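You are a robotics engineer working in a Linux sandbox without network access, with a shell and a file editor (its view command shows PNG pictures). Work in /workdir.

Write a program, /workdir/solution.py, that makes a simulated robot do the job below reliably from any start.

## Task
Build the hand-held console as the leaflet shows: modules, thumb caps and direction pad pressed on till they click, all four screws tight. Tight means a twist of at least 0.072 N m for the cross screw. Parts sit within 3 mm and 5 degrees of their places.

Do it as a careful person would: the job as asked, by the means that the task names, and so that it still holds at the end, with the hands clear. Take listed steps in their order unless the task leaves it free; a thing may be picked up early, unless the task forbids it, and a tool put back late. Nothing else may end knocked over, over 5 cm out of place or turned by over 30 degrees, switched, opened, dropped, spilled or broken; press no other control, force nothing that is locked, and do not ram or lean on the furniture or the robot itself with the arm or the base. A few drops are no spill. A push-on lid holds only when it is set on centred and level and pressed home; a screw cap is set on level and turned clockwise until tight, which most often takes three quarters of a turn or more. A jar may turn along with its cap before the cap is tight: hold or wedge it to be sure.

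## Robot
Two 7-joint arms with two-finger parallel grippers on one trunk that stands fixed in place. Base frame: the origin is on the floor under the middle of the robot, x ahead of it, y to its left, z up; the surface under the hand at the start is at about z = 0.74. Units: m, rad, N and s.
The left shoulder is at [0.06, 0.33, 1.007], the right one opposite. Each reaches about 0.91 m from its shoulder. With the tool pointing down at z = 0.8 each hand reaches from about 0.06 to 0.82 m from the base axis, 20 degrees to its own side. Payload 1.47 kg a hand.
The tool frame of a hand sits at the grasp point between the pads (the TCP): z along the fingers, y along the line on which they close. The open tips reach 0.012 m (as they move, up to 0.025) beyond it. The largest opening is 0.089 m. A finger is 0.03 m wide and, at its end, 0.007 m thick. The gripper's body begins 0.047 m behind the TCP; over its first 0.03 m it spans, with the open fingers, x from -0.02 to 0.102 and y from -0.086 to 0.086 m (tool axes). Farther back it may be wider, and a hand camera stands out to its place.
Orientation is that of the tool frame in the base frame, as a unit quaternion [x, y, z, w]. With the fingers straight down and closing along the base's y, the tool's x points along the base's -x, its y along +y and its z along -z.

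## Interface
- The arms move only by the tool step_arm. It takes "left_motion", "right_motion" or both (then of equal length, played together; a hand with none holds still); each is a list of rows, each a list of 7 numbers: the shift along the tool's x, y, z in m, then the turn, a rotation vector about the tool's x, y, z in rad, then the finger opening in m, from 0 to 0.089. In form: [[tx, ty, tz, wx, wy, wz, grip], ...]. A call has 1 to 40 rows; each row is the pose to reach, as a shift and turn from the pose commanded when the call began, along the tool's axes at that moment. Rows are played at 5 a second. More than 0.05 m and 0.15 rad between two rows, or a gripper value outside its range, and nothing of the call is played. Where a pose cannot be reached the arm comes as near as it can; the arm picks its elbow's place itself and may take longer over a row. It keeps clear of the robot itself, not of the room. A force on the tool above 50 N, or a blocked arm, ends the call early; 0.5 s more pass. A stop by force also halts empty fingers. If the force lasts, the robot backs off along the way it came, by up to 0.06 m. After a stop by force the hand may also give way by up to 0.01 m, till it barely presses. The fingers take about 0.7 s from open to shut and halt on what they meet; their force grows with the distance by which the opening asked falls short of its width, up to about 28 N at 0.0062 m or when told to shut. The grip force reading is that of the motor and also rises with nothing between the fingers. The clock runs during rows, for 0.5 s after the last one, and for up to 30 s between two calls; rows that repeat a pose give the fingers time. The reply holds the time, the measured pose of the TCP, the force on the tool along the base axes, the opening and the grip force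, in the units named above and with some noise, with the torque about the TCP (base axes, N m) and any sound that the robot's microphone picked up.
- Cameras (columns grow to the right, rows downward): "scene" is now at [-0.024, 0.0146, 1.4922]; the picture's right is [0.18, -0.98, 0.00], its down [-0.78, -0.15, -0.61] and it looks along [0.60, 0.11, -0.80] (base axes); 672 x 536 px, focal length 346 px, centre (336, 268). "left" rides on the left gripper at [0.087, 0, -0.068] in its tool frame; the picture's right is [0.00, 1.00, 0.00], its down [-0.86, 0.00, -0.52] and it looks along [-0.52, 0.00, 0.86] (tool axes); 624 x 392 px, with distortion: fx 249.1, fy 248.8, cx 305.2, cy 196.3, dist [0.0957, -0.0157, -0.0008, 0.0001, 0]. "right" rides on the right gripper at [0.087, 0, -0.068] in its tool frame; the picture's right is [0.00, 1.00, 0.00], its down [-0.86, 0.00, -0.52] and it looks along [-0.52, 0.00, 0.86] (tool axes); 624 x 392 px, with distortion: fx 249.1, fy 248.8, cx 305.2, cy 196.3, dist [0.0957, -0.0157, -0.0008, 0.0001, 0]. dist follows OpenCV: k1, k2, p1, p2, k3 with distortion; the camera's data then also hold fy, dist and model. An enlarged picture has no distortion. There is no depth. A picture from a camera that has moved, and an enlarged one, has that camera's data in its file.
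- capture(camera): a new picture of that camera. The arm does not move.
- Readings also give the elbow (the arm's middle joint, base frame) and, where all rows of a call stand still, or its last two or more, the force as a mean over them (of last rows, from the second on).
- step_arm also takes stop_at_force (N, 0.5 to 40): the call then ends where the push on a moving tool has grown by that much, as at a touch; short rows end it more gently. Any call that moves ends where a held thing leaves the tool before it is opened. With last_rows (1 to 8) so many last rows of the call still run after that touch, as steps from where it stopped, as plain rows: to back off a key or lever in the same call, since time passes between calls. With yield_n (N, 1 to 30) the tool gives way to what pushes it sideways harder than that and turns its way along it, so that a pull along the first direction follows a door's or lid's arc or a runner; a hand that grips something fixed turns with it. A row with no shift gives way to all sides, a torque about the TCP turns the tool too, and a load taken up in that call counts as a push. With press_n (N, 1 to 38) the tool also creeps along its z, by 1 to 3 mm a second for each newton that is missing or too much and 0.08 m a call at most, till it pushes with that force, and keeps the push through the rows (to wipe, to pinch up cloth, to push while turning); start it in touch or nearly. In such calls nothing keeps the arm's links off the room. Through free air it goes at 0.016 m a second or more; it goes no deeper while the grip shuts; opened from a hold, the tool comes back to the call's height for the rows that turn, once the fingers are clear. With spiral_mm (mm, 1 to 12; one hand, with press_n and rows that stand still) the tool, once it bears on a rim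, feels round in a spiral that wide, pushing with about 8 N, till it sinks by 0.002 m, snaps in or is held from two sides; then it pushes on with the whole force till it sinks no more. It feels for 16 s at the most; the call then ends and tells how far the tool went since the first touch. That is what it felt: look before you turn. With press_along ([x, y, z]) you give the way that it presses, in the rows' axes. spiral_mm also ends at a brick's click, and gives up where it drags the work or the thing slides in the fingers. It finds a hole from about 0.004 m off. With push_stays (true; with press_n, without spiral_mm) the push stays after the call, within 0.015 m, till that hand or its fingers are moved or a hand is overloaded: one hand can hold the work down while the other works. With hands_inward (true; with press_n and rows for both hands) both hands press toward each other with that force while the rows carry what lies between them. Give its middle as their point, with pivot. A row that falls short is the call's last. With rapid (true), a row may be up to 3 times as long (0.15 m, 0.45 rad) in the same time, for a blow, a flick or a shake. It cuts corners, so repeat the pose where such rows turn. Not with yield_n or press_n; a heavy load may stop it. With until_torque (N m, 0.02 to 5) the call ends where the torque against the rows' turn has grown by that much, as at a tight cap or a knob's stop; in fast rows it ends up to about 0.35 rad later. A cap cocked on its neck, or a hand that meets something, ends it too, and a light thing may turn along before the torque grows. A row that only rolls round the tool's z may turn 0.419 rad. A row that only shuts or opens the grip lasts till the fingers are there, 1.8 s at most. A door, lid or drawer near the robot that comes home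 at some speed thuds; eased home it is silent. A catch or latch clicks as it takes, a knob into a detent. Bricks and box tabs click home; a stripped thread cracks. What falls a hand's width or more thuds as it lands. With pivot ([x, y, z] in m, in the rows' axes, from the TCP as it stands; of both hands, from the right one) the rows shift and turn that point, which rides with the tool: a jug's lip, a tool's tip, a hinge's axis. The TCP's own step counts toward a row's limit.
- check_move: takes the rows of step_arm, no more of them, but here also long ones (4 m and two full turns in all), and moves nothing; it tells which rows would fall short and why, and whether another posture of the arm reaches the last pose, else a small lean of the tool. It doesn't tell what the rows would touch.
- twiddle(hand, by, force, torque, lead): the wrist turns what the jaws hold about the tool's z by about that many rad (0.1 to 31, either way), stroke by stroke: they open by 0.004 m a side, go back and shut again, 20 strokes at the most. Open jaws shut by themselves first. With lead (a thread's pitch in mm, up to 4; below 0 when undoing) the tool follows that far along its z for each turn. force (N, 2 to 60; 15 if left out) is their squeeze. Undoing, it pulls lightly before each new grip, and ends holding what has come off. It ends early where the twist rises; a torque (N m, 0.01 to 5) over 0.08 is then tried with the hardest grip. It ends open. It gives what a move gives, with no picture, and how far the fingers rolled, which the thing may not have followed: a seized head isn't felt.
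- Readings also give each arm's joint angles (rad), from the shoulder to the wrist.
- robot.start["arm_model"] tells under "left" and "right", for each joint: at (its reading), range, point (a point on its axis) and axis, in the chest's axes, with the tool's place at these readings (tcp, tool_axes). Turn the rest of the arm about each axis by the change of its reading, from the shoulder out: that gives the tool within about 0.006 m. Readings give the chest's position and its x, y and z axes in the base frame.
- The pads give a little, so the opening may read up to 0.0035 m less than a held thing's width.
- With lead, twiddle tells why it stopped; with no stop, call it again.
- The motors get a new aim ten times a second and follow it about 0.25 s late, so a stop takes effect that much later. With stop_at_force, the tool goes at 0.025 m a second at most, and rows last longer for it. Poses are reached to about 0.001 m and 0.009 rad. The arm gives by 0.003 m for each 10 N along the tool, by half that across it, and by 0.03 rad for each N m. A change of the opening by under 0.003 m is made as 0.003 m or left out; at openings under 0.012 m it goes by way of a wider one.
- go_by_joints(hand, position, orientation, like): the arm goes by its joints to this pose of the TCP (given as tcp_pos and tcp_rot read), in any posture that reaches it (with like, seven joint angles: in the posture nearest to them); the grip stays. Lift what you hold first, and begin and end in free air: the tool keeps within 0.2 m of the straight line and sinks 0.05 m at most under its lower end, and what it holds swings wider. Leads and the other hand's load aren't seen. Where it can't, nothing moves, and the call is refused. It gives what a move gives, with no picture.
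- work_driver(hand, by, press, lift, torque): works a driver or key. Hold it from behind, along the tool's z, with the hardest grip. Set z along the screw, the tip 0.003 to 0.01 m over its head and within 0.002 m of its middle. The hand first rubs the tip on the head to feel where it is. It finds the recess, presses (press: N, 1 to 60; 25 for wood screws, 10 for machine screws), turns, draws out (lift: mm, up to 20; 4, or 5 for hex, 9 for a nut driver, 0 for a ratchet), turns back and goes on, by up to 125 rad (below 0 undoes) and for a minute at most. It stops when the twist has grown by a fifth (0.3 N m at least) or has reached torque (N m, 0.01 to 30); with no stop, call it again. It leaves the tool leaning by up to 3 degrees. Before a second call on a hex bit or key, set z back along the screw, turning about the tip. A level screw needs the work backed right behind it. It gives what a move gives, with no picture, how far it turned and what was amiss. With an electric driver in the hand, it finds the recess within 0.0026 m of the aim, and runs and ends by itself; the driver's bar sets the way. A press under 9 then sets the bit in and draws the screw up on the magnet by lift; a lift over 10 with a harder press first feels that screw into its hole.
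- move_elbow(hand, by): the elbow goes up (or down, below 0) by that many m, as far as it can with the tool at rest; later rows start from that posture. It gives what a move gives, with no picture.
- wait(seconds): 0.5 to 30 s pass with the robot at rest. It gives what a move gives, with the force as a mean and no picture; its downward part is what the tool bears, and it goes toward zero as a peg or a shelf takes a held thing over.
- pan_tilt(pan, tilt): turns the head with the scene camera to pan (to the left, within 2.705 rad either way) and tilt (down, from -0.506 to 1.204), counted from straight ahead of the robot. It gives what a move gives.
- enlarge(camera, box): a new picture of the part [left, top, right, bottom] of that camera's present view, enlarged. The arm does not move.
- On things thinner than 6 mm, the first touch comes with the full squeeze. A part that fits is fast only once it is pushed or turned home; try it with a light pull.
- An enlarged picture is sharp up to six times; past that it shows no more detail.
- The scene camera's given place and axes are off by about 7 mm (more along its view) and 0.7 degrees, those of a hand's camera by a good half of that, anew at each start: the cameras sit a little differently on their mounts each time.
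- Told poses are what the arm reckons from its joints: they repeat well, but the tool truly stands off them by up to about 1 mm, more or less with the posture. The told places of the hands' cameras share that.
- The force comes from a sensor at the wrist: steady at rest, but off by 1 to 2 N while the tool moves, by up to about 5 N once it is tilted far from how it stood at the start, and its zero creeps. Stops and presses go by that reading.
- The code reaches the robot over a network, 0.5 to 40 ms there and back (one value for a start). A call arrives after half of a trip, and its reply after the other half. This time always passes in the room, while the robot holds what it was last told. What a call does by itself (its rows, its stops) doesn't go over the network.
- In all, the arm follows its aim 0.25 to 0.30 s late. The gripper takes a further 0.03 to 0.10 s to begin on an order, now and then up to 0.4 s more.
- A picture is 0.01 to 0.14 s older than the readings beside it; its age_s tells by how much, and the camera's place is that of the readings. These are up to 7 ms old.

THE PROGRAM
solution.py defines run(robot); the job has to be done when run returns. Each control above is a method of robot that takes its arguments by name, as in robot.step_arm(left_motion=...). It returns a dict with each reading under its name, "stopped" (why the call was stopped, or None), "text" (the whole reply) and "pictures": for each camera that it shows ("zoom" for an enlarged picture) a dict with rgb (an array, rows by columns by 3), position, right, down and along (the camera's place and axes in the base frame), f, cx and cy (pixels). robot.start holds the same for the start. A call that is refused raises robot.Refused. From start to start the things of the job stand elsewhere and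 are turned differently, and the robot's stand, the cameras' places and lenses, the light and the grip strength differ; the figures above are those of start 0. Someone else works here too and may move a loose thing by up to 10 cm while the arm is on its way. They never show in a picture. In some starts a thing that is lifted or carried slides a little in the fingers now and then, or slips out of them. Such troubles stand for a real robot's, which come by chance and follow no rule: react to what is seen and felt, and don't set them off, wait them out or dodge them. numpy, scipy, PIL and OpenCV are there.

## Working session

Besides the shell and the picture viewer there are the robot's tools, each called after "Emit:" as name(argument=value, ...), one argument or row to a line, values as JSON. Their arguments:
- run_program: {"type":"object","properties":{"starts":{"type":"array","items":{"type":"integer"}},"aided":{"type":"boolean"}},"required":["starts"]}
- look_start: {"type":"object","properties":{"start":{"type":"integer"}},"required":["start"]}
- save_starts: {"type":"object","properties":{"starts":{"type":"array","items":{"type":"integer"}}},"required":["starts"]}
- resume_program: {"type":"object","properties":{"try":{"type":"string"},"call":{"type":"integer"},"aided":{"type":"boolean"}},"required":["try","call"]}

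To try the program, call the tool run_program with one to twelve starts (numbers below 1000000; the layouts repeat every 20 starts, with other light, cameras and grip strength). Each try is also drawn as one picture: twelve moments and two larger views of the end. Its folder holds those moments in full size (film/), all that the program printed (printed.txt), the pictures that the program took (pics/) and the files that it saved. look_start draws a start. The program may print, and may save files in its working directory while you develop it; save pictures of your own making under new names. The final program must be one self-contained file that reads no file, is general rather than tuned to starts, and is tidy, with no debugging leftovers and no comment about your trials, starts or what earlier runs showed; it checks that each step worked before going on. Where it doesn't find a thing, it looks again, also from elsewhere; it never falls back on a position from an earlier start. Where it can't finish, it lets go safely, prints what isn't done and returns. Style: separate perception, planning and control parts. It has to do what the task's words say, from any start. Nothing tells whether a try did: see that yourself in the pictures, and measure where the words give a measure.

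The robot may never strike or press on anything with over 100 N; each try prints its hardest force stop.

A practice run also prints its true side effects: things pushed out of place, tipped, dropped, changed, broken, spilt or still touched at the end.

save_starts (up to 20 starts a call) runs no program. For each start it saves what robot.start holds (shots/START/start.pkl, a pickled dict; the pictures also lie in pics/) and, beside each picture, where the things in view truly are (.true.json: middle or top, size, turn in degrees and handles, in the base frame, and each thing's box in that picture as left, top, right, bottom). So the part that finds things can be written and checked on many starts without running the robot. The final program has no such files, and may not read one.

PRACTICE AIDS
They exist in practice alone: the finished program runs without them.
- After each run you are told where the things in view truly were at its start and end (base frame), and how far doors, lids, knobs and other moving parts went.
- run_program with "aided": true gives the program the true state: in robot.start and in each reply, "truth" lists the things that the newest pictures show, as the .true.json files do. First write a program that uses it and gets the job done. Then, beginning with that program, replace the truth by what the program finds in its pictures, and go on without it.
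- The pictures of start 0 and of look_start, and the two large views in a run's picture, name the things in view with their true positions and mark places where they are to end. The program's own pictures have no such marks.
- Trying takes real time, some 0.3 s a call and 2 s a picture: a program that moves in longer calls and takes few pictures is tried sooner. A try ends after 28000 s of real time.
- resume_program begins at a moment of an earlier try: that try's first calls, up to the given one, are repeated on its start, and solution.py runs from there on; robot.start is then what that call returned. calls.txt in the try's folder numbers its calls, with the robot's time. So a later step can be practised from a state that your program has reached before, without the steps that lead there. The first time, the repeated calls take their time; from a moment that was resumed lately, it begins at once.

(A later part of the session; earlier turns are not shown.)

Emit:
run_program(
  starts=[100,101,102,103,104,105,106,107,108,109,110,111],
)

```text
start 100: the program ran to its end; ended at 1813 s after 1213 calls; force stops 0; side effects: none; picture: runs/071_start100/film.png
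truly, at the start (base frame, m): beige back shell middle [0.573, 0.107, 0.76], turned -92.0 degrees; silver flat battery middle [0.385, -0.046, 0.745], turned 127.0 degrees; green main board middle [0.687, 0.122, 0.77], turned -90.0 degrees; black screen middle [0.632, 0.345, 0.757], turned -59.0 degrees; teal front shell middle [0.445, 0.411, 0.754], turned -63.0 degrees; round speaker middle [0.665, -0.201, 0.744], turned 134.0 degrees; round speaker middle [0.461, -0.31, 0.744], turned 36.0 degrees; blue processor module middle [0.424, 0.12, 0.747], turned -41.0 degrees; red amplifier module middle [0.542, -0.322, 0.747], turned -96.0 degrees; black thumb cap middle [0.591, -0.218, 0.748], turned -160.0 degrees; black thumb cap middle [0.413, -0.238, 0.748], turned -40.0 degrees; orange direction pad middle [0.518, -0.083, 0.747], turned 12.0 degrees; cross screw middle [0.656, -0.18, 0.744], turned 110.0 degrees; cross screw middle [0.765, -0.036, 0.744], turned -73.0 degrees; cross screw middle [0.606, -0.064, 0.744], turned 72.0 degrees; screw block middle [0.654, -0.085, 0.747], turned -90.0 degrees
truly, at the end (base frame, m): beige back shell middle [0.568, 0.111, 0.76], turned -90.0 degrees; silver flat battery middle [0.576, 0.111, 0.748], turned -90.0 degrees; green main board middle [0.572, 0.111, 0.769], turned -90.0 degrees; black screen middle [0.572, 0.111, 0.774], turned -90.0 degrees; teal front shell middle [0.568, 0.111, 0.769], turned -90.0 degrees; round speaker middle [0.537, 0.169, 0.747], turned -166.0 degrees; round speaker middle [0.537, 0.053, 0.747], turned 36.0 degrees; blue processor module middle [0.572, 0.135, 0.763], turned -90.0 degrees; red amplifier module middle [0.572, 0.078, 0.763], turned -91.0 degrees; black thumb cap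 middle [0.591, 0.025, 0.785], turned -130.0 degrees; black thumb cap middle [0.591, 0.197, 0.785], turned 5.0 degrees; orange direction pad middle [0.556, 0.197, 0.782], turned 89.0 degrees; cross screw middle [0.614, 0.001, 0.781], turned 64.0 degrees; cross screw middle [0.523, 0.0, 0.781], turned 5.0 degrees; processor chip middle [0.524, 0.715, 0.749], turned -90.0 degrees; black memory chip middle [0.524, 0.63, 0.745], turned 0.0 degrees
DONE

start 101: the program ran to its end; ended at 1653 s after 1150 calls; force stops 0; side effects: none; picture: runs/071_start101/film.png
truly, at the start (base frame, m): beige back shell middle [0.572, 0.199, 0.76], turned -85.0 degrees; silver flat battery middle [0.568, -0.144, 0.745], turned -102.0 degrees; green main board middle [0.699, 0.168, 0.77], turned -96.0 degrees; black screen middle [0.715, 0.398, 0.757], turned -88.0 degrees; teal front shell middle [0.604, 0.471, 0.754], turned 90.0 degrees; round speaker middle [0.502, -0.144, 0.744], turned 49.0 degrees; round speaker middle [0.596, -0.274, 0.744], turned 82.0 degrees; blue processor module middle [0.406, 0.185, 0.747], turned -146.0 degrees; red amplifier module middle [0.395, -0.17, 0.747], turned 154.0 degrees; black thumb cap middle [0.576, -0.038, 0.748], turned 74.0 degrees; black thumb cap middle [0.297, -0.178, 0.748], turned -53.0 degrees; orange direction pad middle [0.659, -0.207, 0.747], turned 99.0 degrees; cross screw middle [0.551, -0.082, 0.744], turned -97.0 degrees; cross screw middle [0.48, -0.227, 0.744], turned -100.0 degrees; cross screw middle [0.529, 0.033, 0.744], turned -155.0 degrees; cross screw middle [0.637, -0.329, 0.744], turned -132.0 degrees
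truly, at the end (base frame, m): beige back shell middle [0.315, 0.005, 0.76], turned -86.0 degrees; silver flat battery middle [0.322, 0.005, 0.748], turned -86.0 degrees; green main board middle [0.318, 0.005, 0.769], turned -86.0 degrees; black screen middle [0.318, 0.005, 0.774], turned 94.0 degrees; teal front shell middle [0.314, 0.005, 0.769], turned -86.0 degrees; round speaker middle [0.288, -0.056, 0.747], turned 24.0 degrees; round speaker middle [0.28, 0.061, 0.747], turned 86.0 degrees; blue processor module middle [0.316, 0.03, 0.763], turned -86.0 degrees; red amplifier module middle [0.32, -0.027, 0.763], turned -86.0 degrees; black thumb cap middle [0.343, -0.079, 0.785], turned 47.0 degrees; black thumb cap middle [0.331, 0.093, 0.785], turned -19.0 degrees; orange direction pad middle [0.296, 0.09, 0.782], turned -175.0 degrees; cross screw middle [0.261, 0.112, 0.781], turned 112.0 degrees; cross screw middle [0.277, -0.109, 0.781], turned 138.0 degrees; cross screw middle [0.368, -0.102, 0.781], turned 146.0 degrees; cross screw middle [0.352, 0.118, 0.781], turned 97.0 degrees
DONE

start 102: the program ran to its end; ended at 1795 s after 1322 calls; force stops 0; side effects: none; picture: runs/071_start102/film.png
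truly, at the start (base frame, m): beige back shell middle [0.42, 0.087, 0.76], turned -23.0 degrees; silver flat battery middle [0.636, -0.401, 0.745], turned 118.0 degrees; green main board middle [0.694, 0.071, 0.77], turned -90.0 degrees; black screen middle [0.681, 0.26, 0.757], turned -90.0 degrees; teal front shell middle [0.496, 0.369, 0.754], turned -47.0 degrees; round speaker middle [0.437, -0.086, 0.744], turned -67.0 degrees; round speaker middle [0.515, -0.103, 0.744], turned 67.0 degrees; blue processor module middle [0.527, -0.264, 0.747], turned 144.0 degrees; red amplifier module middle [0.627, 0.047, 0.747], turned 80.0 degrees; black thumb cap middle [0.62, -0.034, 0.748], turned 156.0 degrees; black thumb cap middle [0.525, -0.371, 0.748], turned -161.0 degrees; orange direction pad middle [0.425, -0.182, 0.747], turned 126.0 degrees; cross screw middle [0.482, -0.2, 0.744], turned 9.0 degrees; cross screw middle [0.6, 0.158, 0.744], turned 68.0 degrees; cross screw middle [0.705, -0.066, 0.744], turned 133.0 degrees; cross screw middle [0.603, -0.321, 0.744], turned -145.0 degrees
truly, at the end (base frame, m): beige back shell middle [0.411, 0.087, 0.76], turned -22.0 degrees; silver flat battery middle [0.414, 0.094, 0.748], turned -22.0 degrees; green main board middle [0.412, 0.09, 0.769], turned -22.0 degrees; black screen middle [0.412, 0.09, 0.774], turned -22.0 degrees; teal front shell middle [0.411, 0.087, 0.769], turned -22.0 degrees; round speaker middle [0.453, 0.036, 0.747], turned -29.0 degrees; round speaker middle [0.345, 0.08, 0.747], turned 105.0 degrees; blue processor module middle [0.39, 0.099, 0.763], turned -22.0 degrees; red amplifier module middle [0.442, 0.078, 0.763], turned -22.0 degrees; black thumb cap middle [0.499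, 0.075, 0.785], turned 164.0 degrees; black thumb cap middle [0.34, 0.141, 0.785], turned -108.0 degrees; orange direction pad middle [0.326, 0.108, 0.782], turned 158.0 degrees; cross screw middle [0.291, 0.087, 0.781], turned 42.0 degrees; cross screw middle [0.496, 0.002, 0.781], turned 144.0 degrees; cross screw middle [0.53, 0.087, 0.781], turned 79.0 degrees; processor chip middle [0.524, 0.665, 0.749], turned -90.0 degrees
setback: no amplifier module is to be seen
setback: the processor module slipped out of the fingers
DONE

start 103: the program ran to its end; ended at 1883 s after 1248 calls; force stops 0; side effects: none; picture: runs/071_start103/film.png
truly, at the start (base frame, m): beige back shell middle [0.391, 0.192, 0.76], turned 84.0 degrees; silver flat battery middle [0.395, 0.001, 0.745], turned 30.0 degrees; green main board middle [0.58, 0.138, 0.756], turned 63.0 degrees; black screen middle [0.703, 0.338, 0.757], turned -86.0 degrees; teal front shell middle [0.62, 0.541, 0.754], turned -22.0 degrees; round speaker middle [0.469, 0.009, 0.744], turned -176.0 degrees; round speaker middle [0.576, -0.253, 0.744], turned -24.0 degrees; blue processor module middle [0.509, -0.097, 0.747], turned 99.0 degrees; red amplifier module middle [0.617, -0.168, 0.747], turned 76.0 degrees; black thumb cap middle [0.704, 0.053, 0.748], turned 92.0 degrees; black thumb cap middle [0.609, 0.002, 0.748], turned 169.0 degrees; orange direction pad middle [0.633, -0.247, 0.747], turned -165.0 degrees; cross screw middle [0.573, 0.0, 0.744], turned -159.0 degrees; cross screw middle [0.391, -0.133, 0.744], turned -172.0 degrees; cross screw middle [0.73, 0.256, 0.744], turned -138.0 degrees; cross screw middle [0.439, -0.089, 0.744], turned -147.0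 degrees
truly, at the end (base frame, m): beige back shell middle [0.389, 0.196, 0.76], turned 83.0 degrees; silver flat battery middle [0.381, 0.197, 0.748], turned 84.0 degrees; green main board middle [0.385, 0.197, 0.769], turned 84.0 degrees; black screen middle [0.385, 0.197, 0.774], turned -96.0 degrees; teal front shell middle [0.389, 0.197, 0.769], turned 84.0 degrees; round speaker middle [0.426, 0.25, 0.747], turned 147.0 degrees; round speaker middle [0.413, 0.135, 0.747], turned -32.0 degrees; blue processor module middle [0.382, 0.173, 0.764], turned 84.0 degrees; red amplifier module middle [0.388, 0.23, 0.763], turned 83.0 degrees; black thumb cap middle [0.357, 0.114, 0.785], turned 55.0 degrees; black thumb cap middle [0.375, 0.285, 0.785], turned -168.0 degrees; orange direction pad middle [0.391, 0.11, 0.782], turned -97.0 degrees; cross screw middle [0.447, 0.301, 0.781], turned 24.0 degrees; cross screw middle [0.421, 0.081, 0.781], turned 85.0 degrees; cross screw middle [0.356, 0.312, 0.781], turned -171.0 degrees; panel trestle middle [0.514, -0.737, 0.755], turned -90.0 degrees
setback: the front shell slipped out of the fingers
DONE

start 104: the program ran to its end; ended at 2153 s after 1602 calls; force stops 0; side effects: none; picture: runs/071_start104/film.png
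truly, at the start (base frame, m): beige back shell middle [0.39, 0.203, 0.76], turned -158.0 degrees; silver flat battery middle [0.362, -0.26, 0.745], turned 138.0 degrees; green main board middle [0.649, 0.249, 0.766], turned 180.0 degrees; black screen middle [0.707, 0.383, 0.757], turned -85.0 degrees; teal front shell middle [0.531, 0.496, 0.754], turned 130.0 degrees; round speaker middle [0.623, 0.123, 0.744], turned 41.0 degrees; round speaker middle [0.602, -0.337, 0.744], turned 87.0 degrees; blue processor module middle [0.533, -0.158, 0.747], turned -145.0 degrees; red amplifier module middle [0.611, -0.221, 0.747], turned 144.0 degrees; black thumb cap middle [0.575, -0.068, 0.748], turned -99.0 degrees; black thumb cap middle [0.504, 0.007, 0.748], turned 141.0 degrees; orange direction pad middle [0.324, -0.034, 0.747], turned -158.0 degrees; cross screw middle [0.431, -0.231, 0.744], turned 53.0 degrees; cross screw middle [0.427, 0.044, 0.744], turned -178.0 degrees; cross screw middle [0.62, 0.07, 0.744], turned 159.0 degrees; cross screw middle [0.548, 0.154, 0.744], turned -133.0 degrees
truly, at the end (base frame, m): beige back shell middle [0.392, -0.109, 0.76], turned -148.0 degrees; green main board middle [0.394, -0.112, 0.769], turned -148.0 degrees; black screen middle [0.394, -0.112, 0.774], turned 32.0 degrees; teal front shell middle [0.392, -0.109, 0.769], turned -148.0 degrees; round speaker middle [0.425, -0.052, 0.747], turned 13.0 degrees; round speaker middle [0.326, -0.113, 0.747], turned -159.0 degrees; blue processor module middle [0.414, -0.1, 0.763], turned -148.0 degrees; red amplifier module middle [0.365, -0.13, 0.763], turned -148.0 degrees; black thumb cap middle [0.477, -0.083, 0.785], turned -157.0 degrees; black thumb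 cap middle [0.33, -0.173, 0.785], turned 112.0 degrees; orange direction pad middle [0.459, -0.053, 0.782], turned -149.0 degrees; cross screw middle [0.274, -0.128, 0.781], turned -160.0 degrees; cross screw middle [0.322, -0.206, 0.781], turned 78.0 degrees; cross screw middle [0.51, -0.09, 0.781], turned 157.0 degrees; panel trestle middle [0.514, -0.737, 0.755], turned -90.0 degrees; black memory chip middle [0.524, 0.68, 0.745], turned 0.0 degrees
setback: the battery slipped out of the fingers
setback: the battery does not sit in its place
setback: the main board slipped out of the fingers
setback: the screen slipped out of the fingers
setback: the screen slipped out of the fingers
setback: the screen slipped out of the fingers
setback: the screw is not driven home
setback: the screw is not driven home
setback: the screw is not driven home
DONE

start 105: the program ran to its end; ended at 1999 s after 1364 calls; force stops 0; side effects: none; picture: runs/071_start105/film.png
truly, at the start (base frame, m): beige back shell middle [0.629, -0.032, 0.76], turned -85.0 degrees; silver flat battery middle [0.606, -0.23, 0.745], turned 57.0 degrees; green main board middle [0.419, -0.087, 0.765], turned 94.0 degrees; black screen middle [0.751, 0.196, 0.757], turned -82.0 degrees; teal front shell middle [0.516, 0.317, 0.754], turned -94.0 degrees; round speaker middle [0.641, -0.318, 0.744], turned 170.0 degrees; round speaker middle [0.477, -0.231, 0.744], turned 91.0 degrees; blue processor module middle [0.445, -0.424, 0.747], turned -34.0 degrees; red amplifier module middle [0.45, -0.058, 0.747], turned 138.0 degrees; black thumb cap middle [0.47, -0.35, 0.748], turned -136.0 degrees; black thumb cap middle [0.531, -0.223, 0.748], turned -131.0 degrees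; orange direction pad middle [0.53, -0.287, 0.747], turned 39.0 degrees; cross screw middle [0.807, -0.102, 0.744], turned 65.0 degrees; cross screw middle [0.394, -0.247, 0.744], turned -55.0 degrees; cross screw middle [0.527, -0.373, 0.744], turned 96.0 degrees; screw block middle [0.704, -0.235, 0.747], turned -90.0 degrees
truly, at the end (base frame, m): beige back shell middle [0.405, 0.106, 0.76], turned -4.0 degrees; silver flat battery middle [0.406, 0.113, 0.748], turned -4.0 degrees; green main board middle [0.405, 0.11, 0.769], turned -4.0 degrees; black screen middle [0.405, 0.11, 0.774], turned -4.0 degrees; teal front shell middle [0.405, 0.106, 0.769], turned -4.0 degrees; round speaker middle [0.345, 0.079, 0.747], turned -103.0 degrees; round speaker middle [0.461, 0.071, 0.747], turned -123.0 degrees; blue processor module middle [0.381, 0.111, 0.764], turned -3.0 degrees; red amplifier module middle [0.438, 0.107, 0.763], turned -4.0 degrees; black thumb cap middle [0.321, 0.135, 0.785], turned -80.0 degrees; black thumb cap middle [0.492, 0.123, 0.785], turned -90.0 degrees; orange direction pad middle [0.318, 0.1, 0.782], turned 85.0 degrees; cross screw middle [0.512, 0.052, 0.781], turned 72.0 degrees; cross screw middle [0.292, 0.068, 0.781], turned 90.0 degrees; cross screw middle [0.298, 0.159, 0.781], turned 33.0 degrees
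setback: the battery slipped out of the fingers
setback: the screen slipped out of the fingers
setback: the screen slipped out of the fingers
setback: the screwdriver slipped out of the fingers
setback: the screw is not driven home
DONE

start 106: the program ran to its end; ended at 1741 s after 1258 calls; force stops 0; side effects: none; picture: runs/071_start106/film.png
truly, at the start (base frame, m): beige back shell middle [0.566, 0.094, 0.76], turned -95.0 degrees; silver flat battery middle [0.733, -0.061, 0.745], turned -13.0 degrees; green main board middle [0.682, 0.063, 0.77], turned -91.0 degrees; black screen middle [0.734, 0.286, 0.757], turned -83.0 degrees; teal front shell middle [0.534, 0.415, 0.754], turned -140.0 degrees; round speaker middle [0.32, -0.306, 0.744], turned -60.0 degrees; round speaker middle [0.653, -0.247, 0.744], turned -90.0 degrees; blue processor module middle [0.56, -0.155, 0.747], turned -28.0 degrees; red amplifier module middle [0.569, -0.297, 0.747], turned 144.0 degrees; black thumb cap middle [0.559, -0.219, 0.748], turned 67.0 degrees; black thumb cap middle [0.449, -0.185, 0.748], turned -7.0 degrees; orange direction pad middle [0.481, -0.391, 0.747], turned -5.0 degrees; cross screw middle [0.483, -0.184, 0.744], turned 74.0 degrees; cross screw middle [0.373, -0.106, 0.744], turned 165.0 degrees; cross screw middle [0.465, -0.151, 0.744], turned -107.0 degrees; screw block middle [0.654, -0.135, 0.747], turned -90.0 degrees
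truly, at the end (base frame, m): beige back shell middle [0.352, 0.063, 0.76], turned -95.0 degrees; green main board middle [0.355, 0.063, 0.769], turned -95.0 degrees; black screen middle [0.355, 0.063, 0.774], turned 85.0 degrees; teal front shell middle [0.351, 0.064, 0.769], turned -95.0 degrees; round speaker middle [0.315, 0.008, 0.747], turned -6.0 degrees; round speaker middle [0.326, 0.124, 0.747], turned -95.0 degrees; blue processor module middle [0.358, 0.087, 0.763], turned -95.0 degrees; red amplifier module middle [0.353, 0.03, 0.763], turned -95.0 degrees; black thumb cap middle [0.367, -0.024, 0.785], turned 107.0 degrees; black thumb cap middle [0.382, 0.147, 0.785], turned -12.0 degrees; orange direction pad middle [0.347, 0.15, 0.782], turned 86.0 degrees; cross screw middle [0.387, -0.051, 0.781], turned 139.0 degrees; cross screw middle [0.407, 0.169, 0.781], turned 84.0 degrees; cross screw middle [0.296, -0.043, 0.781], turned 86.0 degrees; processor chip middle [0.524, 0.665, 0.749], turned -90.0 degrees; black memory chip middle [0.524, 0.58, 0.745], turned 0.0 degrees
setback: the direction pad is no longer where it was
DONE

start 107: the program ran to its end; ended at 2079 s after 1516 calls; force stops 0; side effects: none; picture: runs/071_start107/film.png
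truly, at the start (base frame, m): beige back shell middle [0.611, 0.173, 0.76], turned -85.0 degrees; silver flat battery middle [0.572, -0.184, 0.745], turned -147.0 degrees; green main board middle [0.761, 0.142, 0.768], turned 79.0 degrees; black screen middle [0.773, 0.403, 0.757], turned -93.0 degrees; teal front shell middle [0.53, 0.492, 0.754], turned 100.0 degrees; round speaker middle [0.709, -0.164, 0.744], turned -51.0 degrees; round speaker middle [0.51, 0.046, 0.744], turned -64.0 degrees; blue processor module middle [0.497, 0.219, 0.747], turned -44.0 degrees; red amplifier module middle [0.381, -0.145, 0.747], turned -100.0 degrees; black thumb cap middle [0.539, -0.122, 0.748], turned 55.0 degrees; black thumb cap middle [0.587, -0.043, 0.748], turned 79.0 degrees; orange direction pad middle [0.64, -0.212, 0.747], turned 91.0 degrees; cross screw middle [0.357, -0.036, 0.744], turned 155.0 degrees; cross screw middle [0.408, 0.117, 0.744], turned 131.0 degrees; cross screw middle [0.51, 0.12, 0.744], turned -72.0 degrees; cross screw middle [0.529, -0.318, 0.744], turned -135.0 degrees
truly, at the end (base frame, m): beige back shell middle [0.377, 0.289, 0.76], turned -96.0 degrees; silver flat battery middle [0.385, 0.288, 0.748], turned -96.0 degrees; green main board middle [0.381, 0.288, 0.769], turned -96.0 degrees; black screen middle [0.381, 0.288, 0.774], turned -97.0 degrees; teal front shell middle [0.377, 0.289, 0.769], turned -96.0 degrees; round speaker middle [0.353, 0.351, 0.747], turned 4.0 degrees; round speaker middle [0.34, 0.235, 0.747], turned -100.0 degrees; blue processor module middle [0.383, 0.312, 0.763], turned -96.0 degrees; black thumb cap middle [0.39, 0.201, 0.785], turned 78.0 degrees; black thumb cap middle [0.409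, 0.371, 0.785], turned 117.0 degrees; orange direction pad middle [0.374, 0.375, 0.782], turned 173.0 degrees; cross screw middle [0.344, 0.404, 0.781], turned -153.0 degrees; cross screw middle [0.41, 0.174, 0.781], turned 89.0 degrees; cross screw middle [0.435, 0.394, 0.781], turned -139.0 degrees; cross screw middle [0.319, 0.184, 0.781], turned 86.0 degrees; panel trestle middle [0.564, -0.737, 0.755], turned -90.0 degrees
setback: the battery slipped out of the fingers
setback: the screw is not driven home
setback: the screw is not driven home
setback: the direction pad slipped out of the fingers
DONE

start 108: the program ran to its end; ended at 2200 s after 1636 calls; force stops 0; side effects: none; picture: runs/071_start108/film.png
truly, at the start (base frame, m): beige back shell middle [0.566, 0.117, 0.76], turned 97.0 degrees; silver flat battery middle [0.388, -0.272, 0.745], turned 86.0 degrees; green main board middle [0.699, 0.09, 0.77], turned -100.0 degrees; black screen middle [0.697, 0.279, 0.757], turned -69.0 degrees; teal front shell middle [0.538, 0.416, 0.754], turned 68.0 degrees; round speaker middle [0.4, 0.16, 0.744], turned 9.0 degrees; round speaker middle [0.523, -0.262, 0.744], turned 115.0 degrees; blue processor module middle [0.599, -0.247, 0.747], turned -32.0 degrees; red amplifier module middle [0.434, -0.05, 0.747], turned 50.0 degrees; black thumb cap middle [0.516, -0.081, 0.748], turned -112.0 degrees; black thumb cap middle [0.582, -0.374, 0.748], turned 127.0 degrees; orange direction pad middle [0.517, -0.133, 0.747], turned 131.0 degrees; cross screw middle [0.707, -0.33, 0.744], turned 129.0 degrees; cross screw middle [0.423, -0.174, 0.744], turned -19.0 degrees; cross screw middle [0.607, -0.106, 0.744], turned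 37.0 degrees; cross screw middle [0.499, -0.035, 0.744], turned -74.0 degrees
truly, at the end (base frame, m): beige back shell middle [0.317, -0.015, 0.76], turned 86.0 degrees; silver flat battery middle [0.309, -0.014, 0.748], turned 86.0 degrees; green main board middle [0.313, -0.015, 0.769], turned 86.0 degrees; black screen middle [0.313, -0.014, 0.774], turned 86.0 degrees; teal front shell middle [0.317, -0.015, 0.769], turned 86.0 degrees; round speaker middle [0.352, 0.041, 0.747], turned 71.0 degrees; round speaker middle [0.344, -0.075, 0.747], turned 141.0 degrees; blue processor module middle [0.311, -0.039, 0.763], turned 86.0 degrees; red amplifier module middle [0.315, 0.018, 0.763], turned 86.0 degrees; black thumb cap middle [0.288, -0.099, 0.785], turned -116.0 degrees; black thumb cap middle [0.3, 0.072, 0.785], turned -177.0 degrees; orange direction pad middle [0.323, -0.102, 0.782], turned 86.0 degrees; cross screw middle [0.264, -0.122, 0.781], turned 72.0 degrees; cross screw middle [0.355, -0.128, 0.781], turned 153.0 degrees; cross screw middle [0.37, 0.092, 0.781], turned 150.0 degrees; cross screw middle [0.28, 0.099, 0.781], turned -78.0 degrees
setback: the front shell slipped out of the fingers
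setback: the screw slipped out of the fingers
setback: the screw is not driven home
setback: the screw is not driven home
setback: the screw is not driven home
DONE

start 109: the program ran to its end; ended at 1714 s after 1208 calls; force stops 0; side effects: none; picture: runs/071_start109/film.png
truly, at the start (base frame, m): beige back shell middle [0.451, 0.111, 0.76], turned -23.0 degrees; silver flat battery middle [0.651, -0.087, 0.745], turned 92.0 degrees; green main board middle [0.735, 0.077, 0.77], turned -71.0 degrees; black screen middle [0.728, 0.27, 0.757], turned -94.0 degrees; teal front shell middle [0.492, 0.353, 0.754], turned 180.0 degrees; round speaker middle [0.426, -0.328, 0.744], turned -137.0 degrees; round speaker middle [0.5, -0.131, 0.744], turned 86.0 degrees; blue processor module middle [0.463, -0.07, 0.747], turned 173.0 degrees; red amplifier module middle [0.728, -0.403, 0.747], turned -92.0 degrees; black thumb cap middle [0.589, -0.208, 0.748], turned 178.0 degrees; black thumb cap middle [0.646, -0.181, 0.748], turned 65.0 degrees; orange direction pad middle [0.604, -0.279, 0.747], turned -61.0 degrees; cross screw middle [0.819, -0.349, 0.744], turned 17.0 degrees; cross screw middle [0.529, -0.044, 0.744], turned 71.0 degrees; cross screw middle [0.585, -0.353, 0.744], turned -91.0 degrees; cross screw middle [0.388, -0.134, 0.744], turned -83.0 degrees
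truly, at the end (base frame, m): beige back shell middle [0.446, 0.112, 0.76], turned -24.0 degrees; silver flat battery middle [0.45, 0.119, 0.748], turned -24.0 degrees; green main board middle [0.448, 0.115, 0.769], turned -24.0 degrees; black screen middle [0.448, 0.116, 0.774], turned -24.0 degrees; teal front shell middle [0.446, 0.112, 0.769], turned -24.0 degrees; round speaker middle [0.381, 0.107, 0.747], turned -71.0 degrees; round speaker middle [0.487, 0.06, 0.747], turned 122.0 degrees; blue processor module middle [0.426, 0.125, 0.763], turned -24.0 degrees; red amplifier module middle [0.478, 0.102, 0.763], turned -24.0 degrees; black thumb cap middle [0.377, 0.168, 0.785], turned -130.0 degrees; black thumb cap middle [0.534, 0.098, 0.785], turned 100.0 degrees; orange direction pad middle [0.363, 0.136, 0.782], turned -24.0 degrees; cross screw middle [0.529, 0.025, 0.781], turned -8.0 degrees; cross screw middle [0.566, 0.108, 0.781], turned 171.0 degrees; cross screw middle [0.364, 0.199, 0.781], turned -36.0 degrees; cross screw middle [0.327, 0.116, 0.781], turned 84.0 degrees
DONE

start 110: the program ran to its end; ended at 1679 s after 1208 calls; force stops 0; side effects: none; picture: runs/071_start110/film.png
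truly, at the start (base frame, m): beige back shell middle [0.564, 0.065, 0.76], turned -90.0 degrees; silver flat battery middle [0.431, -0.026, 0.745], turned 174.0 degrees; green main board middle [0.416, 0.12, 0.756], turned -76.0 degrees; black screen middle [0.685, 0.266, 0.757], turned -67.0 degrees; teal front shell middle [0.696, 0.426, 0.754], turned 13.0 degrees; round speaker middle [0.445, -0.104, 0.744], turned 93.0 degrees; round speaker middle [0.377, -0.228, 0.744], turned -121.0 degrees; blue processor module middle [0.535, -0.247, 0.747], turned 151.0 degrees; red amplifier module middle [0.527, -0.407, 0.747], turned -136.0 degrees; black thumb cap middle [0.401, -0.333, 0.748], turned -8.0 degrees; black thumb cap middle [0.444, -0.368, 0.748], turned -108.0 degrees; orange direction pad middle [0.515, -0.128, 0.747], turned -39.0 degrees; cross screw middle [0.651, 0.007, 0.744], turned -11.0 degrees; cross screw middle [0.353, -0.126, 0.744], turned -72.0 degrees; cross screw middle [0.635, -0.22, 0.744], turned -107.0 degrees; cross screw middle [0.591, -0.112, 0.744], turned -23.0 degrees
truly, at the end (base frame, m): beige back shell middle [0.299, 0.023, 0.76], turned -90.0 degrees; silver flat battery middle [0.307, 0.023, 0.748], turned -90.0 degrees; green main board middle [0.303, 0.024, 0.769], turned -90.0 degrees; black screen middle [0.303, 0.023, 0.774], turned -90.0 degrees; teal front shell middle [0.299, 0.023, 0.769], turned -90.0 degrees; round speaker middle [0.268, -0.035, 0.747], turned 62.0 degrees; blue processor module middle [0.303, 0.048, 0.763], turned -90.0 degrees; black thumb cap middle [0.322, -0.062, 0.785], turned 37.0 degrees; black thumb cap middle [0.322, 0.11, 0.785], turned -78.0 degrees; orange direction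 pad middle [0.287, 0.11, 0.782], turned 0.0 degrees; cross screw middle [0.253, -0.087, 0.781], turned 123.0 degrees; cross screw middle [0.254, 0.134, 0.781], turned 135.0 degrees; cross screw middle [0.345, 0.134, 0.781], turned 110.0 degrees; cross screw middle [0.345, -0.087, 0.781], turned 97.0 degrees; processor chip middle [0.524, 0.665, 0.749], turned -90.0 degrees; black memory chip middle [0.524, 0.58, 0.745], turned 0.0 degrees
setback: the processor module is no longer where it was
DONE

start 111: the program ran to its end; ended at 1707 s after 1175 calls; force stops 0; side effects: none; picture: runs/071_start111/film.png
truly, at the start (base frame, m): beige back shell middle [0.581, 0.092, 0.76], turned -87.0 degrees; silver flat battery middle [0.44, -0.088, 0.745], turned -115.0 degrees; green main board middle [0.699, 0.065, 0.77], turned -90.0 degrees; black screen middle [0.716, 0.298, 0.757], turned -100.0 degrees; teal front shell middle [0.539, 0.328, 0.754], turned -174.0 degrees; round speaker middle [0.417, 0.104, 0.744], turned 39.0 degrees; round speaker middle [0.379, -0.318, 0.744], turned -157.0 degrees; blue processor module middle [0.584, -0.125, 0.747], turned -87.0 degrees; red amplifier module middle [0.651, -0.255, 0.747], turned 57.0 degrees; black thumb cap middle [0.47, -0.256, 0.748], turned -45.0 degrees; black thumb cap middle [0.527, -0.184, 0.748], turned 108.0 degrees; orange direction pad middle [0.516, -0.124, 0.747], turned -44.0 degrees; cross screw middle [0.575, -0.241, 0.744], turned -78.0 degrees; cross screw middle [0.739, -0.059, 0.744], turned 111.0 degrees; cross screw middle [0.543, -0.059, 0.744], turned -167.0 degrees; cross screw middle [0.425, -0.251, 0.744], turned 127.0 degrees
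truly, at the end (base frame, m): beige back shell middle [0.306, -0.02, 0.76], turned -88.0 degrees; silver flat battery middle [0.313, -0.02, 0.748], turned -88.0 degrees; green main board middle [0.309, -0.02, 0.769], turned -87.0 degrees; black screen middle [0.309, -0.021, 0.774], turned 93.0 degrees; teal front shell middle [0.305, -0.02, 0.769], turned -88.0 degrees; round speaker middle [0.277, -0.08, 0.747], turned 73.0 degrees; round speaker middle [0.272, 0.037, 0.747], turned -156.0 degrees; blue processor module middle [0.308, 0.004, 0.763], turned -88.0 degrees; red amplifier module middle [0.311, -0.053, 0.763], turned -87.0 degrees; black thumb cap middle [0.324, 0.066, 0.785], turned -12.0 degrees; black thumb cap middle [0.332, -0.105, 0.785], turned 111.0 degrees; orange direction pad middle [0.289, 0.065, 0.782], turned 3.0 degrees; cross screw middle [0.255, 0.088, 0.781], turned 113.0 degrees; cross screw middle [0.346, 0.092, 0.781], turned 118.0 degrees; cross screw middle [0.356, -0.129, 0.781], turned 66.0 degrees; cross screw middle [0.265, -0.133, 0.781], turned 134.0 degrees
DONE
```

```bash
cd /workdir; for s in 104 105 107 108; do echo == $s; grep -n "work r\|work l\|^driven\|^head at\|^twists\|TASK 1[3-7]\|setback" runs/071_start$s/log.txt | sed -e 's/ p \[/ p[/' | cut -c1-420 | sed -n '/TASK 13/,/TASK 17/p'; done
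```

```text
== 104
1234:TASK 13 tighten a screw
1309:head at 5.9
1334:twists [  0.  20.  40. 100. 100. 100. 120. 150.]
1335:driven True 0.4 [  3.37   0.7  178.7 ]
1339:TASK 14 tighten a screw
1369:head at 6.4
1393:twists [  0.  40. 100.  70. 110. 130. 150.]
1394:driven True 0.8 [  2.19   0.36 179.22]
1398:TASK 15 tighten a screw
1426:head at 5.9
1436:driven False 6.9 [  1.76   0.15 179.3 ]
1439:setback: the screw is not driven home
1473:head at 3.8
1481:driven False 3.4 [  1.86   0.03 183.47]
1484:setback: the screw is not driven home
1518:head at 3.6
1528:twists [  0.  40.  40.  90. 110. 130. 140.]
1529:driven True 2.3 [  1.9   -0.08 184.62]
1533:TASK 16 tighten a screw
1561:head at 7.0
1577:driven False 4.0 [  1.51  -0.12 190.54]
1580:setback: the screw is not driven home
1613:head at 2.3
1623:twists [  0.  60.  80.  80. 100. 120. 140.]
1624:driven True 0.7 [  0.14  -0.12 193.22]
1628:TASK 17 put the screwdriver back
== 105
1014:TASK 13 tighten a screw
1044:setback: the screwdriver slipped out of the fingers
1125:head at 6.5
1149:twists [  0.  10.  80. 100. 110. 130. 160.]
1150:driven True 0.4 [  0.42  -0.48 177.47]
1154:TASK 14 tighten a screw
1184:head at 7.0
1210:twists [  0.  20.  70.  80.  90. 100. 110. 130. 130.]
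1211:driven True 0.8 [ -1.81  -0.56 177.09]
1215:TASK 15 tighten a screw
1243:head at 5.7
1269:twists [  0.  10.  10.  60.  90. 100. 100. 130. 140.]
1270:driven True 0.2 [ -5.16   0.   179.73]
1274:TASK 16 tighten a screw
1304:head at 6.9
1320:driven False -4.1 [ -6.82  -0.02 176.67]
1323:setback: the screw is not driven home
1358:head at 4.5
1377:twists [  0.  20.  20.  40.  70. 110. 110. 140.]
1378:driven True 0.2 [  0.16  -0.61 172.61]
1382:TASK 17 put the screwdriver back
== 107
1032:TASK 13 tighten a screw
1105:head at 5.9
1121:driven False 2.7 [  0.18   0.2  178.9 ]
1124:setback: the screw is not driven home
1166:head at 2.7
1175:twists [  0.  80.  90.  80. 120. 130.]
1176:driven True 1.3 [ -6.92   0.07 181.93]
1180:TASK 14 tighten a screw
1212:head at 6.8
1238:twists [  0.  10.  30.  70. 100. 120.  80. 130. 150.]
1239:driven True 1.2 [-10.05   0.35 183.52]
1243:TASK 15 tighten a screw
1271:head at 6.0
1299:twists [  0.  30.  80.  80.  90.  90. 120. 100.  50. 150. 150.]
1300:driven True 4.0 [-11.61   0.16 183.29]
1303:setback: the screw is not driven home
1346:head at 1.8
1354:twists [  0. -20.  20.  20. 240.]
1355:driven True 0.6 [-16.53   0.19 188.27]
1359:TASK 16 tighten a screw
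1389:head at 6.3
1413:twists [  0.  20.  20. 110. 140.]
1414:driven True 0.4 [-16.42  -0.07 187.86]
1418:TASK 17 put the screwdriver back
== 108
1160:TASK 13 tighten a screw
1234:head at 8.3
1258:twists [  0.  40.  90. 100. 100. 130. 140.]
1259:driven True 0.8 [ -3.06   1.19 181.51]
1263:TASK 14 tighten a screw
1292:head at 8.1
1317:twists [  0.  40. 100. 110. 130. 150.]
1318:driven True 1.5 [ -6.02   0.54 181.  ]
1322:TASK 15 tighten a screw
1352:head at 7.6
1375:twists [  0.  30.  30. 100. 120. 150.]
1376:driven True 0.9 [ -7.47   0.2  180.  ]
1380:TASK 16 tighten a screw
1408:head at 7.3
1418:driven False 9.5 [ -7.92   0.16 180.12]
1421:setback: the screw is not driven home
1466:head at 4.0
1484:twists [  0.  20.  70. 100. 100. 140. 140.]
1485:driven True 4.4 [ -9.45   0.53 185.29]
1488:setback: the screw is not driven home
1533:head at 2.1
1541:twists [  0.   0.  30. 210. 220.]
1542:driven True 3.7 [-11.36   0.53 191.7 ]
1545:setback: the screw is not driven home
1592:head at 1.8
1599:twists [  0.   0.  50. 250.]
1600:driven True 0.6 [-11.6    0.58 194.47]
1604:TASK 17 put the screwdriver back
```

```bash
cd /workdir; cat src/f_control.py
```

```text
# ======================================================================== control

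STROKE, MOST_STROKES = 1.5 * np.pi, 12
RUNNING_FORCE, DRIVING_FORCE = 3.5, 7
SNUG_TORQUE, PROOF_TORQUE = 0.06, 0.12


class Setback(Exception):
    """Something did not go as planned; the step may be tried again."""


class Slip(Setback):
    """A part has left the fingers at about this pose."""

    def __init__(self, shape, pose):
        super().__init__(f"the {shape.name} slipped out of the fingers")
        self.shape, self.pose = shape, pose


class Undone(Exception):
    """A part that had been fitted is no longer in its seat."""

    def __init__(self, step):
        super().__init__(f"the {step.shape.name} is no longer in its place")
        self.step = step


class Camera:
    """Takes enlarged pictures of the place that matters."""

    def __init__(self, robot, name, picture):
        self.robot, self.name = robot, name
        self.focal = float(picture["f"])
        self.centre = np.array([picture["cx"], picture["cy"]])
        self.size = np.array(picture["rgb"].shape[1::-1], float)

    def boxes(self, pose, points, pixel, most):
        """At most so many boxes that cover the points, as near to the wanted pixel size as that allows."""
        local = apply(inverse(pose), points)
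        local = local[local[:, 2] > 0.03]
        if not len(local):
            return []
        spots = local[:, :2] / local[:, 2:] * self.focal + self.centre
        low, high = (np.clip(corner, 0, self.size) for corner in (spots.min(axis=0), spots.max(axis=0)))
        zoom = np.clip(np.median(local[:, 2]) / (self.focal * pixel), 1, 6)
        while True:
            side = self.size / zoom
            counts = np.maximum(np.ceil((high - low - 0.05 * side) / (0.95 * side)), 1).astype(int)
            if counts.prod() <= most or zoom == 1:
                break
            zoom = max(1, zoom * 0.95)
        starts = [np.clip(np.linspace(a, b - s, n) if n > 1 else [(a + b - s) / 2], 0, limit - s)
                  for a, b, s, n, limit in zip(low, high, side, counts, self.size)]
        return [[float(v) for v in (x, y, x + side[0], y + side[1])] for y in starts[1] for x in starts[0]]

    def pictures(self, pose, points, pixel, most):
        return [self.robot.enlarge(camera=self.name, box=box)["pictures"]["zoom"]
                for box in self.boxes(pose, points, pixel, most)]


class Hand:
    """One arm with its gripper and camera. Its pose is reckoned in the same frame as its pictures."""

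    def __init__(self, robot, side, room):
        start = robot.start
        self.robot, self.side, self.room = robot, side, room
        self.arm = Kinematics(start["arm_model"][side], frame(np.array(start["chest axes"]).T, start["chest position"]))
        self.camera = Camera(robot, side, start["pictures"][side])
        self.mount, self.calibrated = np.eye(4), False
        self.bias = np.eye(4)
        self.bench = BENCH
        self.parked = False
        self.load = None
        self.snaps = 0
        self.note(start)
        self.opening = self.width
        self.centre, self.moves = self.reading, 1

    def note(self, reply):
        def reading(name):
            return reply[f"{self.side}_{name}"]
        self.reading = frame(Rotation.from_quat(reading("tcp_rot")).as_matrix(), reading("tcp_pos"))
        self.joints = np.array(reading("joint angles"))
        self.force, self.moment = np.array(reading("force")), np.array(reading("moment"))
        self.width = float(reading("grip_width"))
        self.stopped, self.text = reply.get("stopped"), reply.get("text", "")
        self.snaps += any("snap" in line for line in self.text.splitlines() if line.startswith("heard"))

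    def follow(self, expected):
        """Keeps track of where the arm aims. Each move ends a little beside that, by chance, so readings are averaged."""
        miss = untwist(inverse(expected) @ self.reading)
        astray = self.stopped or np.linalg.norm(miss[:3]) > 1.5 * MM or np.linalg.norm(miss[3:]) > 0.02
        self.moves = 1 if astray else min(self.moves + 1, 5)
        self.centre = expected @ twist(miss / self.moves)

    def unbiased(self, told):
        return frame(self.bias[:3, :3] @ told[:3, :3], told[:3, 3] + self.bias[:3, 3])

    @property
    def pose(self):
        return self.unbiased(self.reading)

    @property
    def aim(self):
        return self.unbiased(self.centre)

    def photograph(self, points, pixel=0.15 * MM, most=1):
        pictures = self.camera.pictures(self.pose @ CAMERA @ self.mount, points, pixel, most)
        views = [View(picture, self.mount) for picture in pictures]
        if not views:
            raise Setback("the place is out of the camera's sight")
        tool = views[0].told @ inverse(CAMERA)
        self.bias = frame(tool[:3, :3] @ self.reading[:3, :3].T, tool[:3, 3] - self.reading[:3, 3])
        for view in views:
            view.covers = [(gripper_solids(self.width), tool)]
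        return views

    def outline(self):
        """Points on the gripper and on what it holds, in the tool frame."""
        points = np.r_[BODY, finger_points(max(self.opening, self.width))]
        return points if self.load is None else np.r_[points, apply(self.load.hold, corners_of(self.load.shape))]

    def lowest_point(self):
        """The height of the finger tips, once the hand has come to rest."""
        self.rest()
        return apply(self.pose, finger_points(self.width))[:, 2].min()

    def check_load(self):
        load = self.load
        if load is not None and (self.width < max(load.width - 3.5 * MM, load.width / 2) or "left the" in (self.stopped or "")):
            self.load = None
            raise Slip(load.shape, self.pose @ load.hold)

    def play(self, steps, openings=None, **options):
        """Plays rows, each a shift and turn from the present aim."""
        openings = openings or [self.opening] * len(steps)
        rows = [[*map(float, step), float(opening)] for step, opening in zip(steps, openings)]
        self.parked = False
        self.note(self.robot.step_arm(**{f"{self.side}_motion": rows}, **options))
        if set(options) - {"stop_at_force"}:
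            self.centre, self.moves = self.reading, 1
        elif np.any(steps):
            self.follow(self.centre @ twist(steps[-1]))
        self.check_load()

    def rest(self):
        """Stands still for a moment, which gives a steady force reading."""
        self.play([np.zeros(6)] * 2)
        return self.force

    def glide(self, target, pace=0.02, **options):
        """Goes straight to the target, by at most `pace` in a row. Tells whether it came there unstopped."""
        while True:
            way = untwist(inverse(self.aim) @ target)
            count = int(max(1, np.ceil(np.linalg.norm(way[:3]) / pace), np.ceil(np.linalg.norm(way[3:]) / 0.12)))
            self.play([way * (k + 1) / count for k in range(min(count, 40))], **options)
            if self.stopped or count <= 40:
                return not self.stopped

    def lift(self, height, pace=3 * MM, **options):
        return self.glide(shift(z=height) @ self.aim, pace, **options)

    def back_off(self, distance, pace):
        self.glide(self.aim @ shift(z=-distance), pace)

    def settle(self, target, points=((0, 0, 0.025),), tolerance=0.2 * MM):
        """Corrects the aim until the given points of the tool are over their places.

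        The arm does not answer to very small changes, so each correction is made as a little hop.
        """
        for _ in range(4):
            miss = apply(target, points) - apply(self.aim, points)
            if self.moves > 2 and np.linalg.norm(miss * [1, 1, 0.5], axis=1).max() < tolerance:
                break
            over = shift(z=2.6 * MM) @ target
            if np.linalg.norm(untwist(inverse(self.aim) @ over)[3:]) > 0.1:
                self.glide(over)
            self.play([untwist(inverse(self.aim) @ pose) for pose in (over, target)], stop_at_force=6)
            if self.stopped:
                raise Setback("the hand met something")

    def set_fingers(self, opening):
        self.opening = float(np.clip(opening, 0, WIDE_OPEN))
        self.play([np.zeros(6)] * 2)

    def close_on(self, width):
        """Closes by small steps, so that a light part is not flicked away, and then squeezes."""
        steps = np.arange(self.opening - 3.1 * MM, max(width, 12 * MM), -3.1 * MM)
        self.opening = max(0.0, width - 8 * MM)
        self.play([np.zeros(6)] * (len(steps) + 2), [*steps, self.opening, self.opening])

    def raised(self, pose):
        """The pose, lifted until the fingers and their load pass over everything on the bench."""
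        return shift(z=max(0.0, ABOVE_ALL - apply(pose, self.outline())[:, 2].min())) @ pose

    def rise(self):
        above = self.raised(self.aim)
        if above[2, 3] - self.pose[2, 3] > 0.004:
            self.glide(above, 0.015)

    def course(self, goal):
        """Postures that lead to the goal clear of the leaflet and of the things on the bench."""
        points, courses = self.outline(), []
        for back, up in ((0, 0), (0, 0.03), (0.05, 0), (0, 0.07), (0.1, 0), (0.06, 0.07), (0.16, 0.03), (0.12, 0.12)):
            stations = [shift(-back * (pose[0, 3] > 0.5), 0, up) @ pose
                        for pose in (self.pose, goal) if up or (back and pose[0, 3] > 0.5)]
            postures = [self.joints]
            for station in stations + [goal]:
                joints = self.arm.solve(station)
                postures += [] if joints is None else self.arm.route(postures[-1], joints)
            if joints is None:
                raise Setback("the arm does not reach there")
            swept = [apply(self.arm.forward(a + (b - a) * s)[0], points)
                     for a, b in zip(postures, postures[1:]) for s in np.linspace(0, 1, 9)]
            gaps, heights = [self.room.gap(at) for at in swept], [at[:, 2].min() for at in swept]
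            lack = max(min(0.02, gaps[0] - 0.002, gaps[-1] - 0.002) - min(gaps),
                       min(ABOVE_ALL, heights[0], heights[-1]) - 0.009 - min(heights))
            courses.append((lack, postures[1:]))
            if lack < 0:
                break
        return min(courses, key=lambda entry: entry[0])[1]

    def swing(self, goal):
        """Goes by the joints to a pose in free air."""
        postures = self.course(goal)
        self.parked = False
        for joints in postures:
            pose = goal if joints is postures[-1] else self.arm.forward(joints)[0]
            told = frame(self.bias[:3, :3].T @ pose[:3, :3], pose[:3, 3] - self.bias[:3, 3])
            try:
                self.note(self.robot.go_by_joints(hand=self.side, position=told[:3, 3].tolist(), like=joints.tolist(),
                                                  orientation=Rotation.from_matrix(told[:3, :3]).as_quat().tolist()))
                self.moves = 1
                self.follow(told)
            except self.robot.Refused:
                self.glide(pose, 0.03, stop_at_force=10)
                if np.linalg.norm(self.pose[:3, 3] - pose[:3, 3]) > 0.005:
                    self.arm.barred.append(goal)
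                    raise Setback("the arm finds no way there") from None
            self.check_load()
            if self.stopped:
                raise Setback(f"the arm was stopped ({self.stopped})")

    def travel(self, target):
        """Rises, crosses over to the target and comes down to it."""
        self.rise()
        above = self.raised(target)
        way = untwist(inverse(self.pose) @ above)
        if np.linalg.norm(way[:3]) < 0.13 and np.linalg.norm(way[3:]) < 0.4:
            self.glide(above, 0.03)
        else:
            self.swing(above)
        if above[2, 3] - target[2, 3] > 1 * MM and not self.glide(target, 0.01, stop_at_force=5):
            raise Setback("the hand met something on its way down")

    def park(self):
        """Takes the arm out of the other's way and out of the head camera's sight."""
        if not self.parked:
            side = np.sign(self.arm.shoulder[1])
            place = (0.2, side * 0.68, 1.0) if self.load is None else (0.45, side * 0.56, BENCH + 0.1)
            self.travel(self.raised(flat(*place, side * 1.2) @ DOWN))
            self.parked = True

    def feel_down(self, distance, force=3.0, pace=0.6 * MM):
        """Goes down slowly until it touches. Tells whether it did."""
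        return not self.lift(-distance, pace, stop_at_force=force)

    def feel_in(self):
        """Feels round in a small spiral until what it holds sinks in, and pushes that on."""
        self.play([np.zeros(6)] * 7, press_n=14, spiral_mm=2.5)

    def tug(self, free):
        """Pulls lightly at what it holds, given the force that this gave in free air. Tells whether it was caught."""
        self.lift(2.2 * MM)
        pull = free[2] - min(self.force[2], self.rest()[2])
        print("tug", pull)
        if pull > 1.8:
            self.lift(-2.2 * MM, 0.6 * MM)
        return pull > 1.8

    def press(self, forces):
        """Pushes along the tool, harder each time until something snaps, and eases off. Tells whether it snapped."""
        snaps = self.snaps
        for force in forces:
            self.play([np.zeros(6)] * 7, press_n=force, yield_n=1)
            if self.snaps > snaps:
                break
        for lighter in (25, 15, 8, 3, 1):
            if lighter < force:
                self.play([np.zeros(6)] * 5, press_n=lighter, yield_n=1)
        return self.snaps > snaps

    def roll(self, tip, angle, back=0.0, **options):
        """Draws back along the tool, and turns it about the line through the tip of what it holds."""
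        count = int(np.ceil(abs(angle) / (0.36 if "rapid" in options else 0.14)))
        turns = np.r_[0, 0, 0, np.linspace(0, angle, count + 1)]
        self.play([np.r_[0, 0, -back, 0, 0, turn] for turn in turns], pivot=tip.tolist(), **options)

    def drive(self, tip, seated):
        """Turns the screw under the screwdriver's tip, stroke by stroke. Tells whether it has become tight.

        The press is light until the tip is near the height `seated`. It gives up where the screw stops sinking.
        """
        sense = np.sign(self.arm.forward(self.joints)[2][6] @ self.pose[:3, 2])
        self.roll(tip, -STROKE / 2 - sense * self.joints[6], rapid=True)
        idle, heights = self.moment, []
        for _ in range(MOST_STROKES):
            force = RUNNING_FORCE if heights and heights[-1] > 2.5 * MM else DRIVING_FORCE
            self.roll(tip, STROKE, press_n=force, until_torque=SNUG_TORQUE)
            if self.stopped:
                return "torque" in self.stopped and self.bears_twist(tip, idle)
            heights.append(apply(self.pose, tip)[2] - seated)
            stalled = len(heights) > 3 and heights[-1] > heights[-4] - 0.5 * MM
            if stalled or not -7 * MM < heights[-1] < min(heights) + 1.2 * MM:
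                break
            self.roll(tip, -STROKE, back=4.5 * MM + 0.6 * MM * force, rapid=True)
        return False

    def bears_twist(self, tip, idle):
        """Turns the pressed screwdriver on by little steps, giving way to what pushes its tip aside.

        Tells whether the screw holds against the proof torque, given the moment that the wrist read in free air.
        """
        relief, twists = np.zeros(3), [0.0]
        for _ in range(16):
            self.play([np.r_[relief, 0, 0, 0.04]] * 4, press_n=DRIVING_FORCE + 1, pivot=tip.tolist())
            twists.append(self.moment[2] - idle[2])
            if np.mean(twists[-2:]) > PROOF_TORQUE:
                print("twists", np.array(twists) * 1e3)
                return True
            relief = np.cross(UP, self.moment - idle) @ self.pose[:3, :3] * [4 * MM, 4 * MM, 0]
        return False

    def withdraw(self):
        """Draws straight back from what the fingers have let go of, and rises."""
        self.back_off(0.012, 3 * MM)
        self.rise()

    def let_go(self, opening):
        self.load = None
        self.set_fingers(opening)


class Load:
    """A part between the fingers: its pose in the tool frame, the opening that it gives, and how it was taken."""

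    def __init__(self, shape, hold, width, grip=None, source=None):
        self.shape, self.hold, self.width, self.grip, self.source = shape, hold, width, grip, source
```

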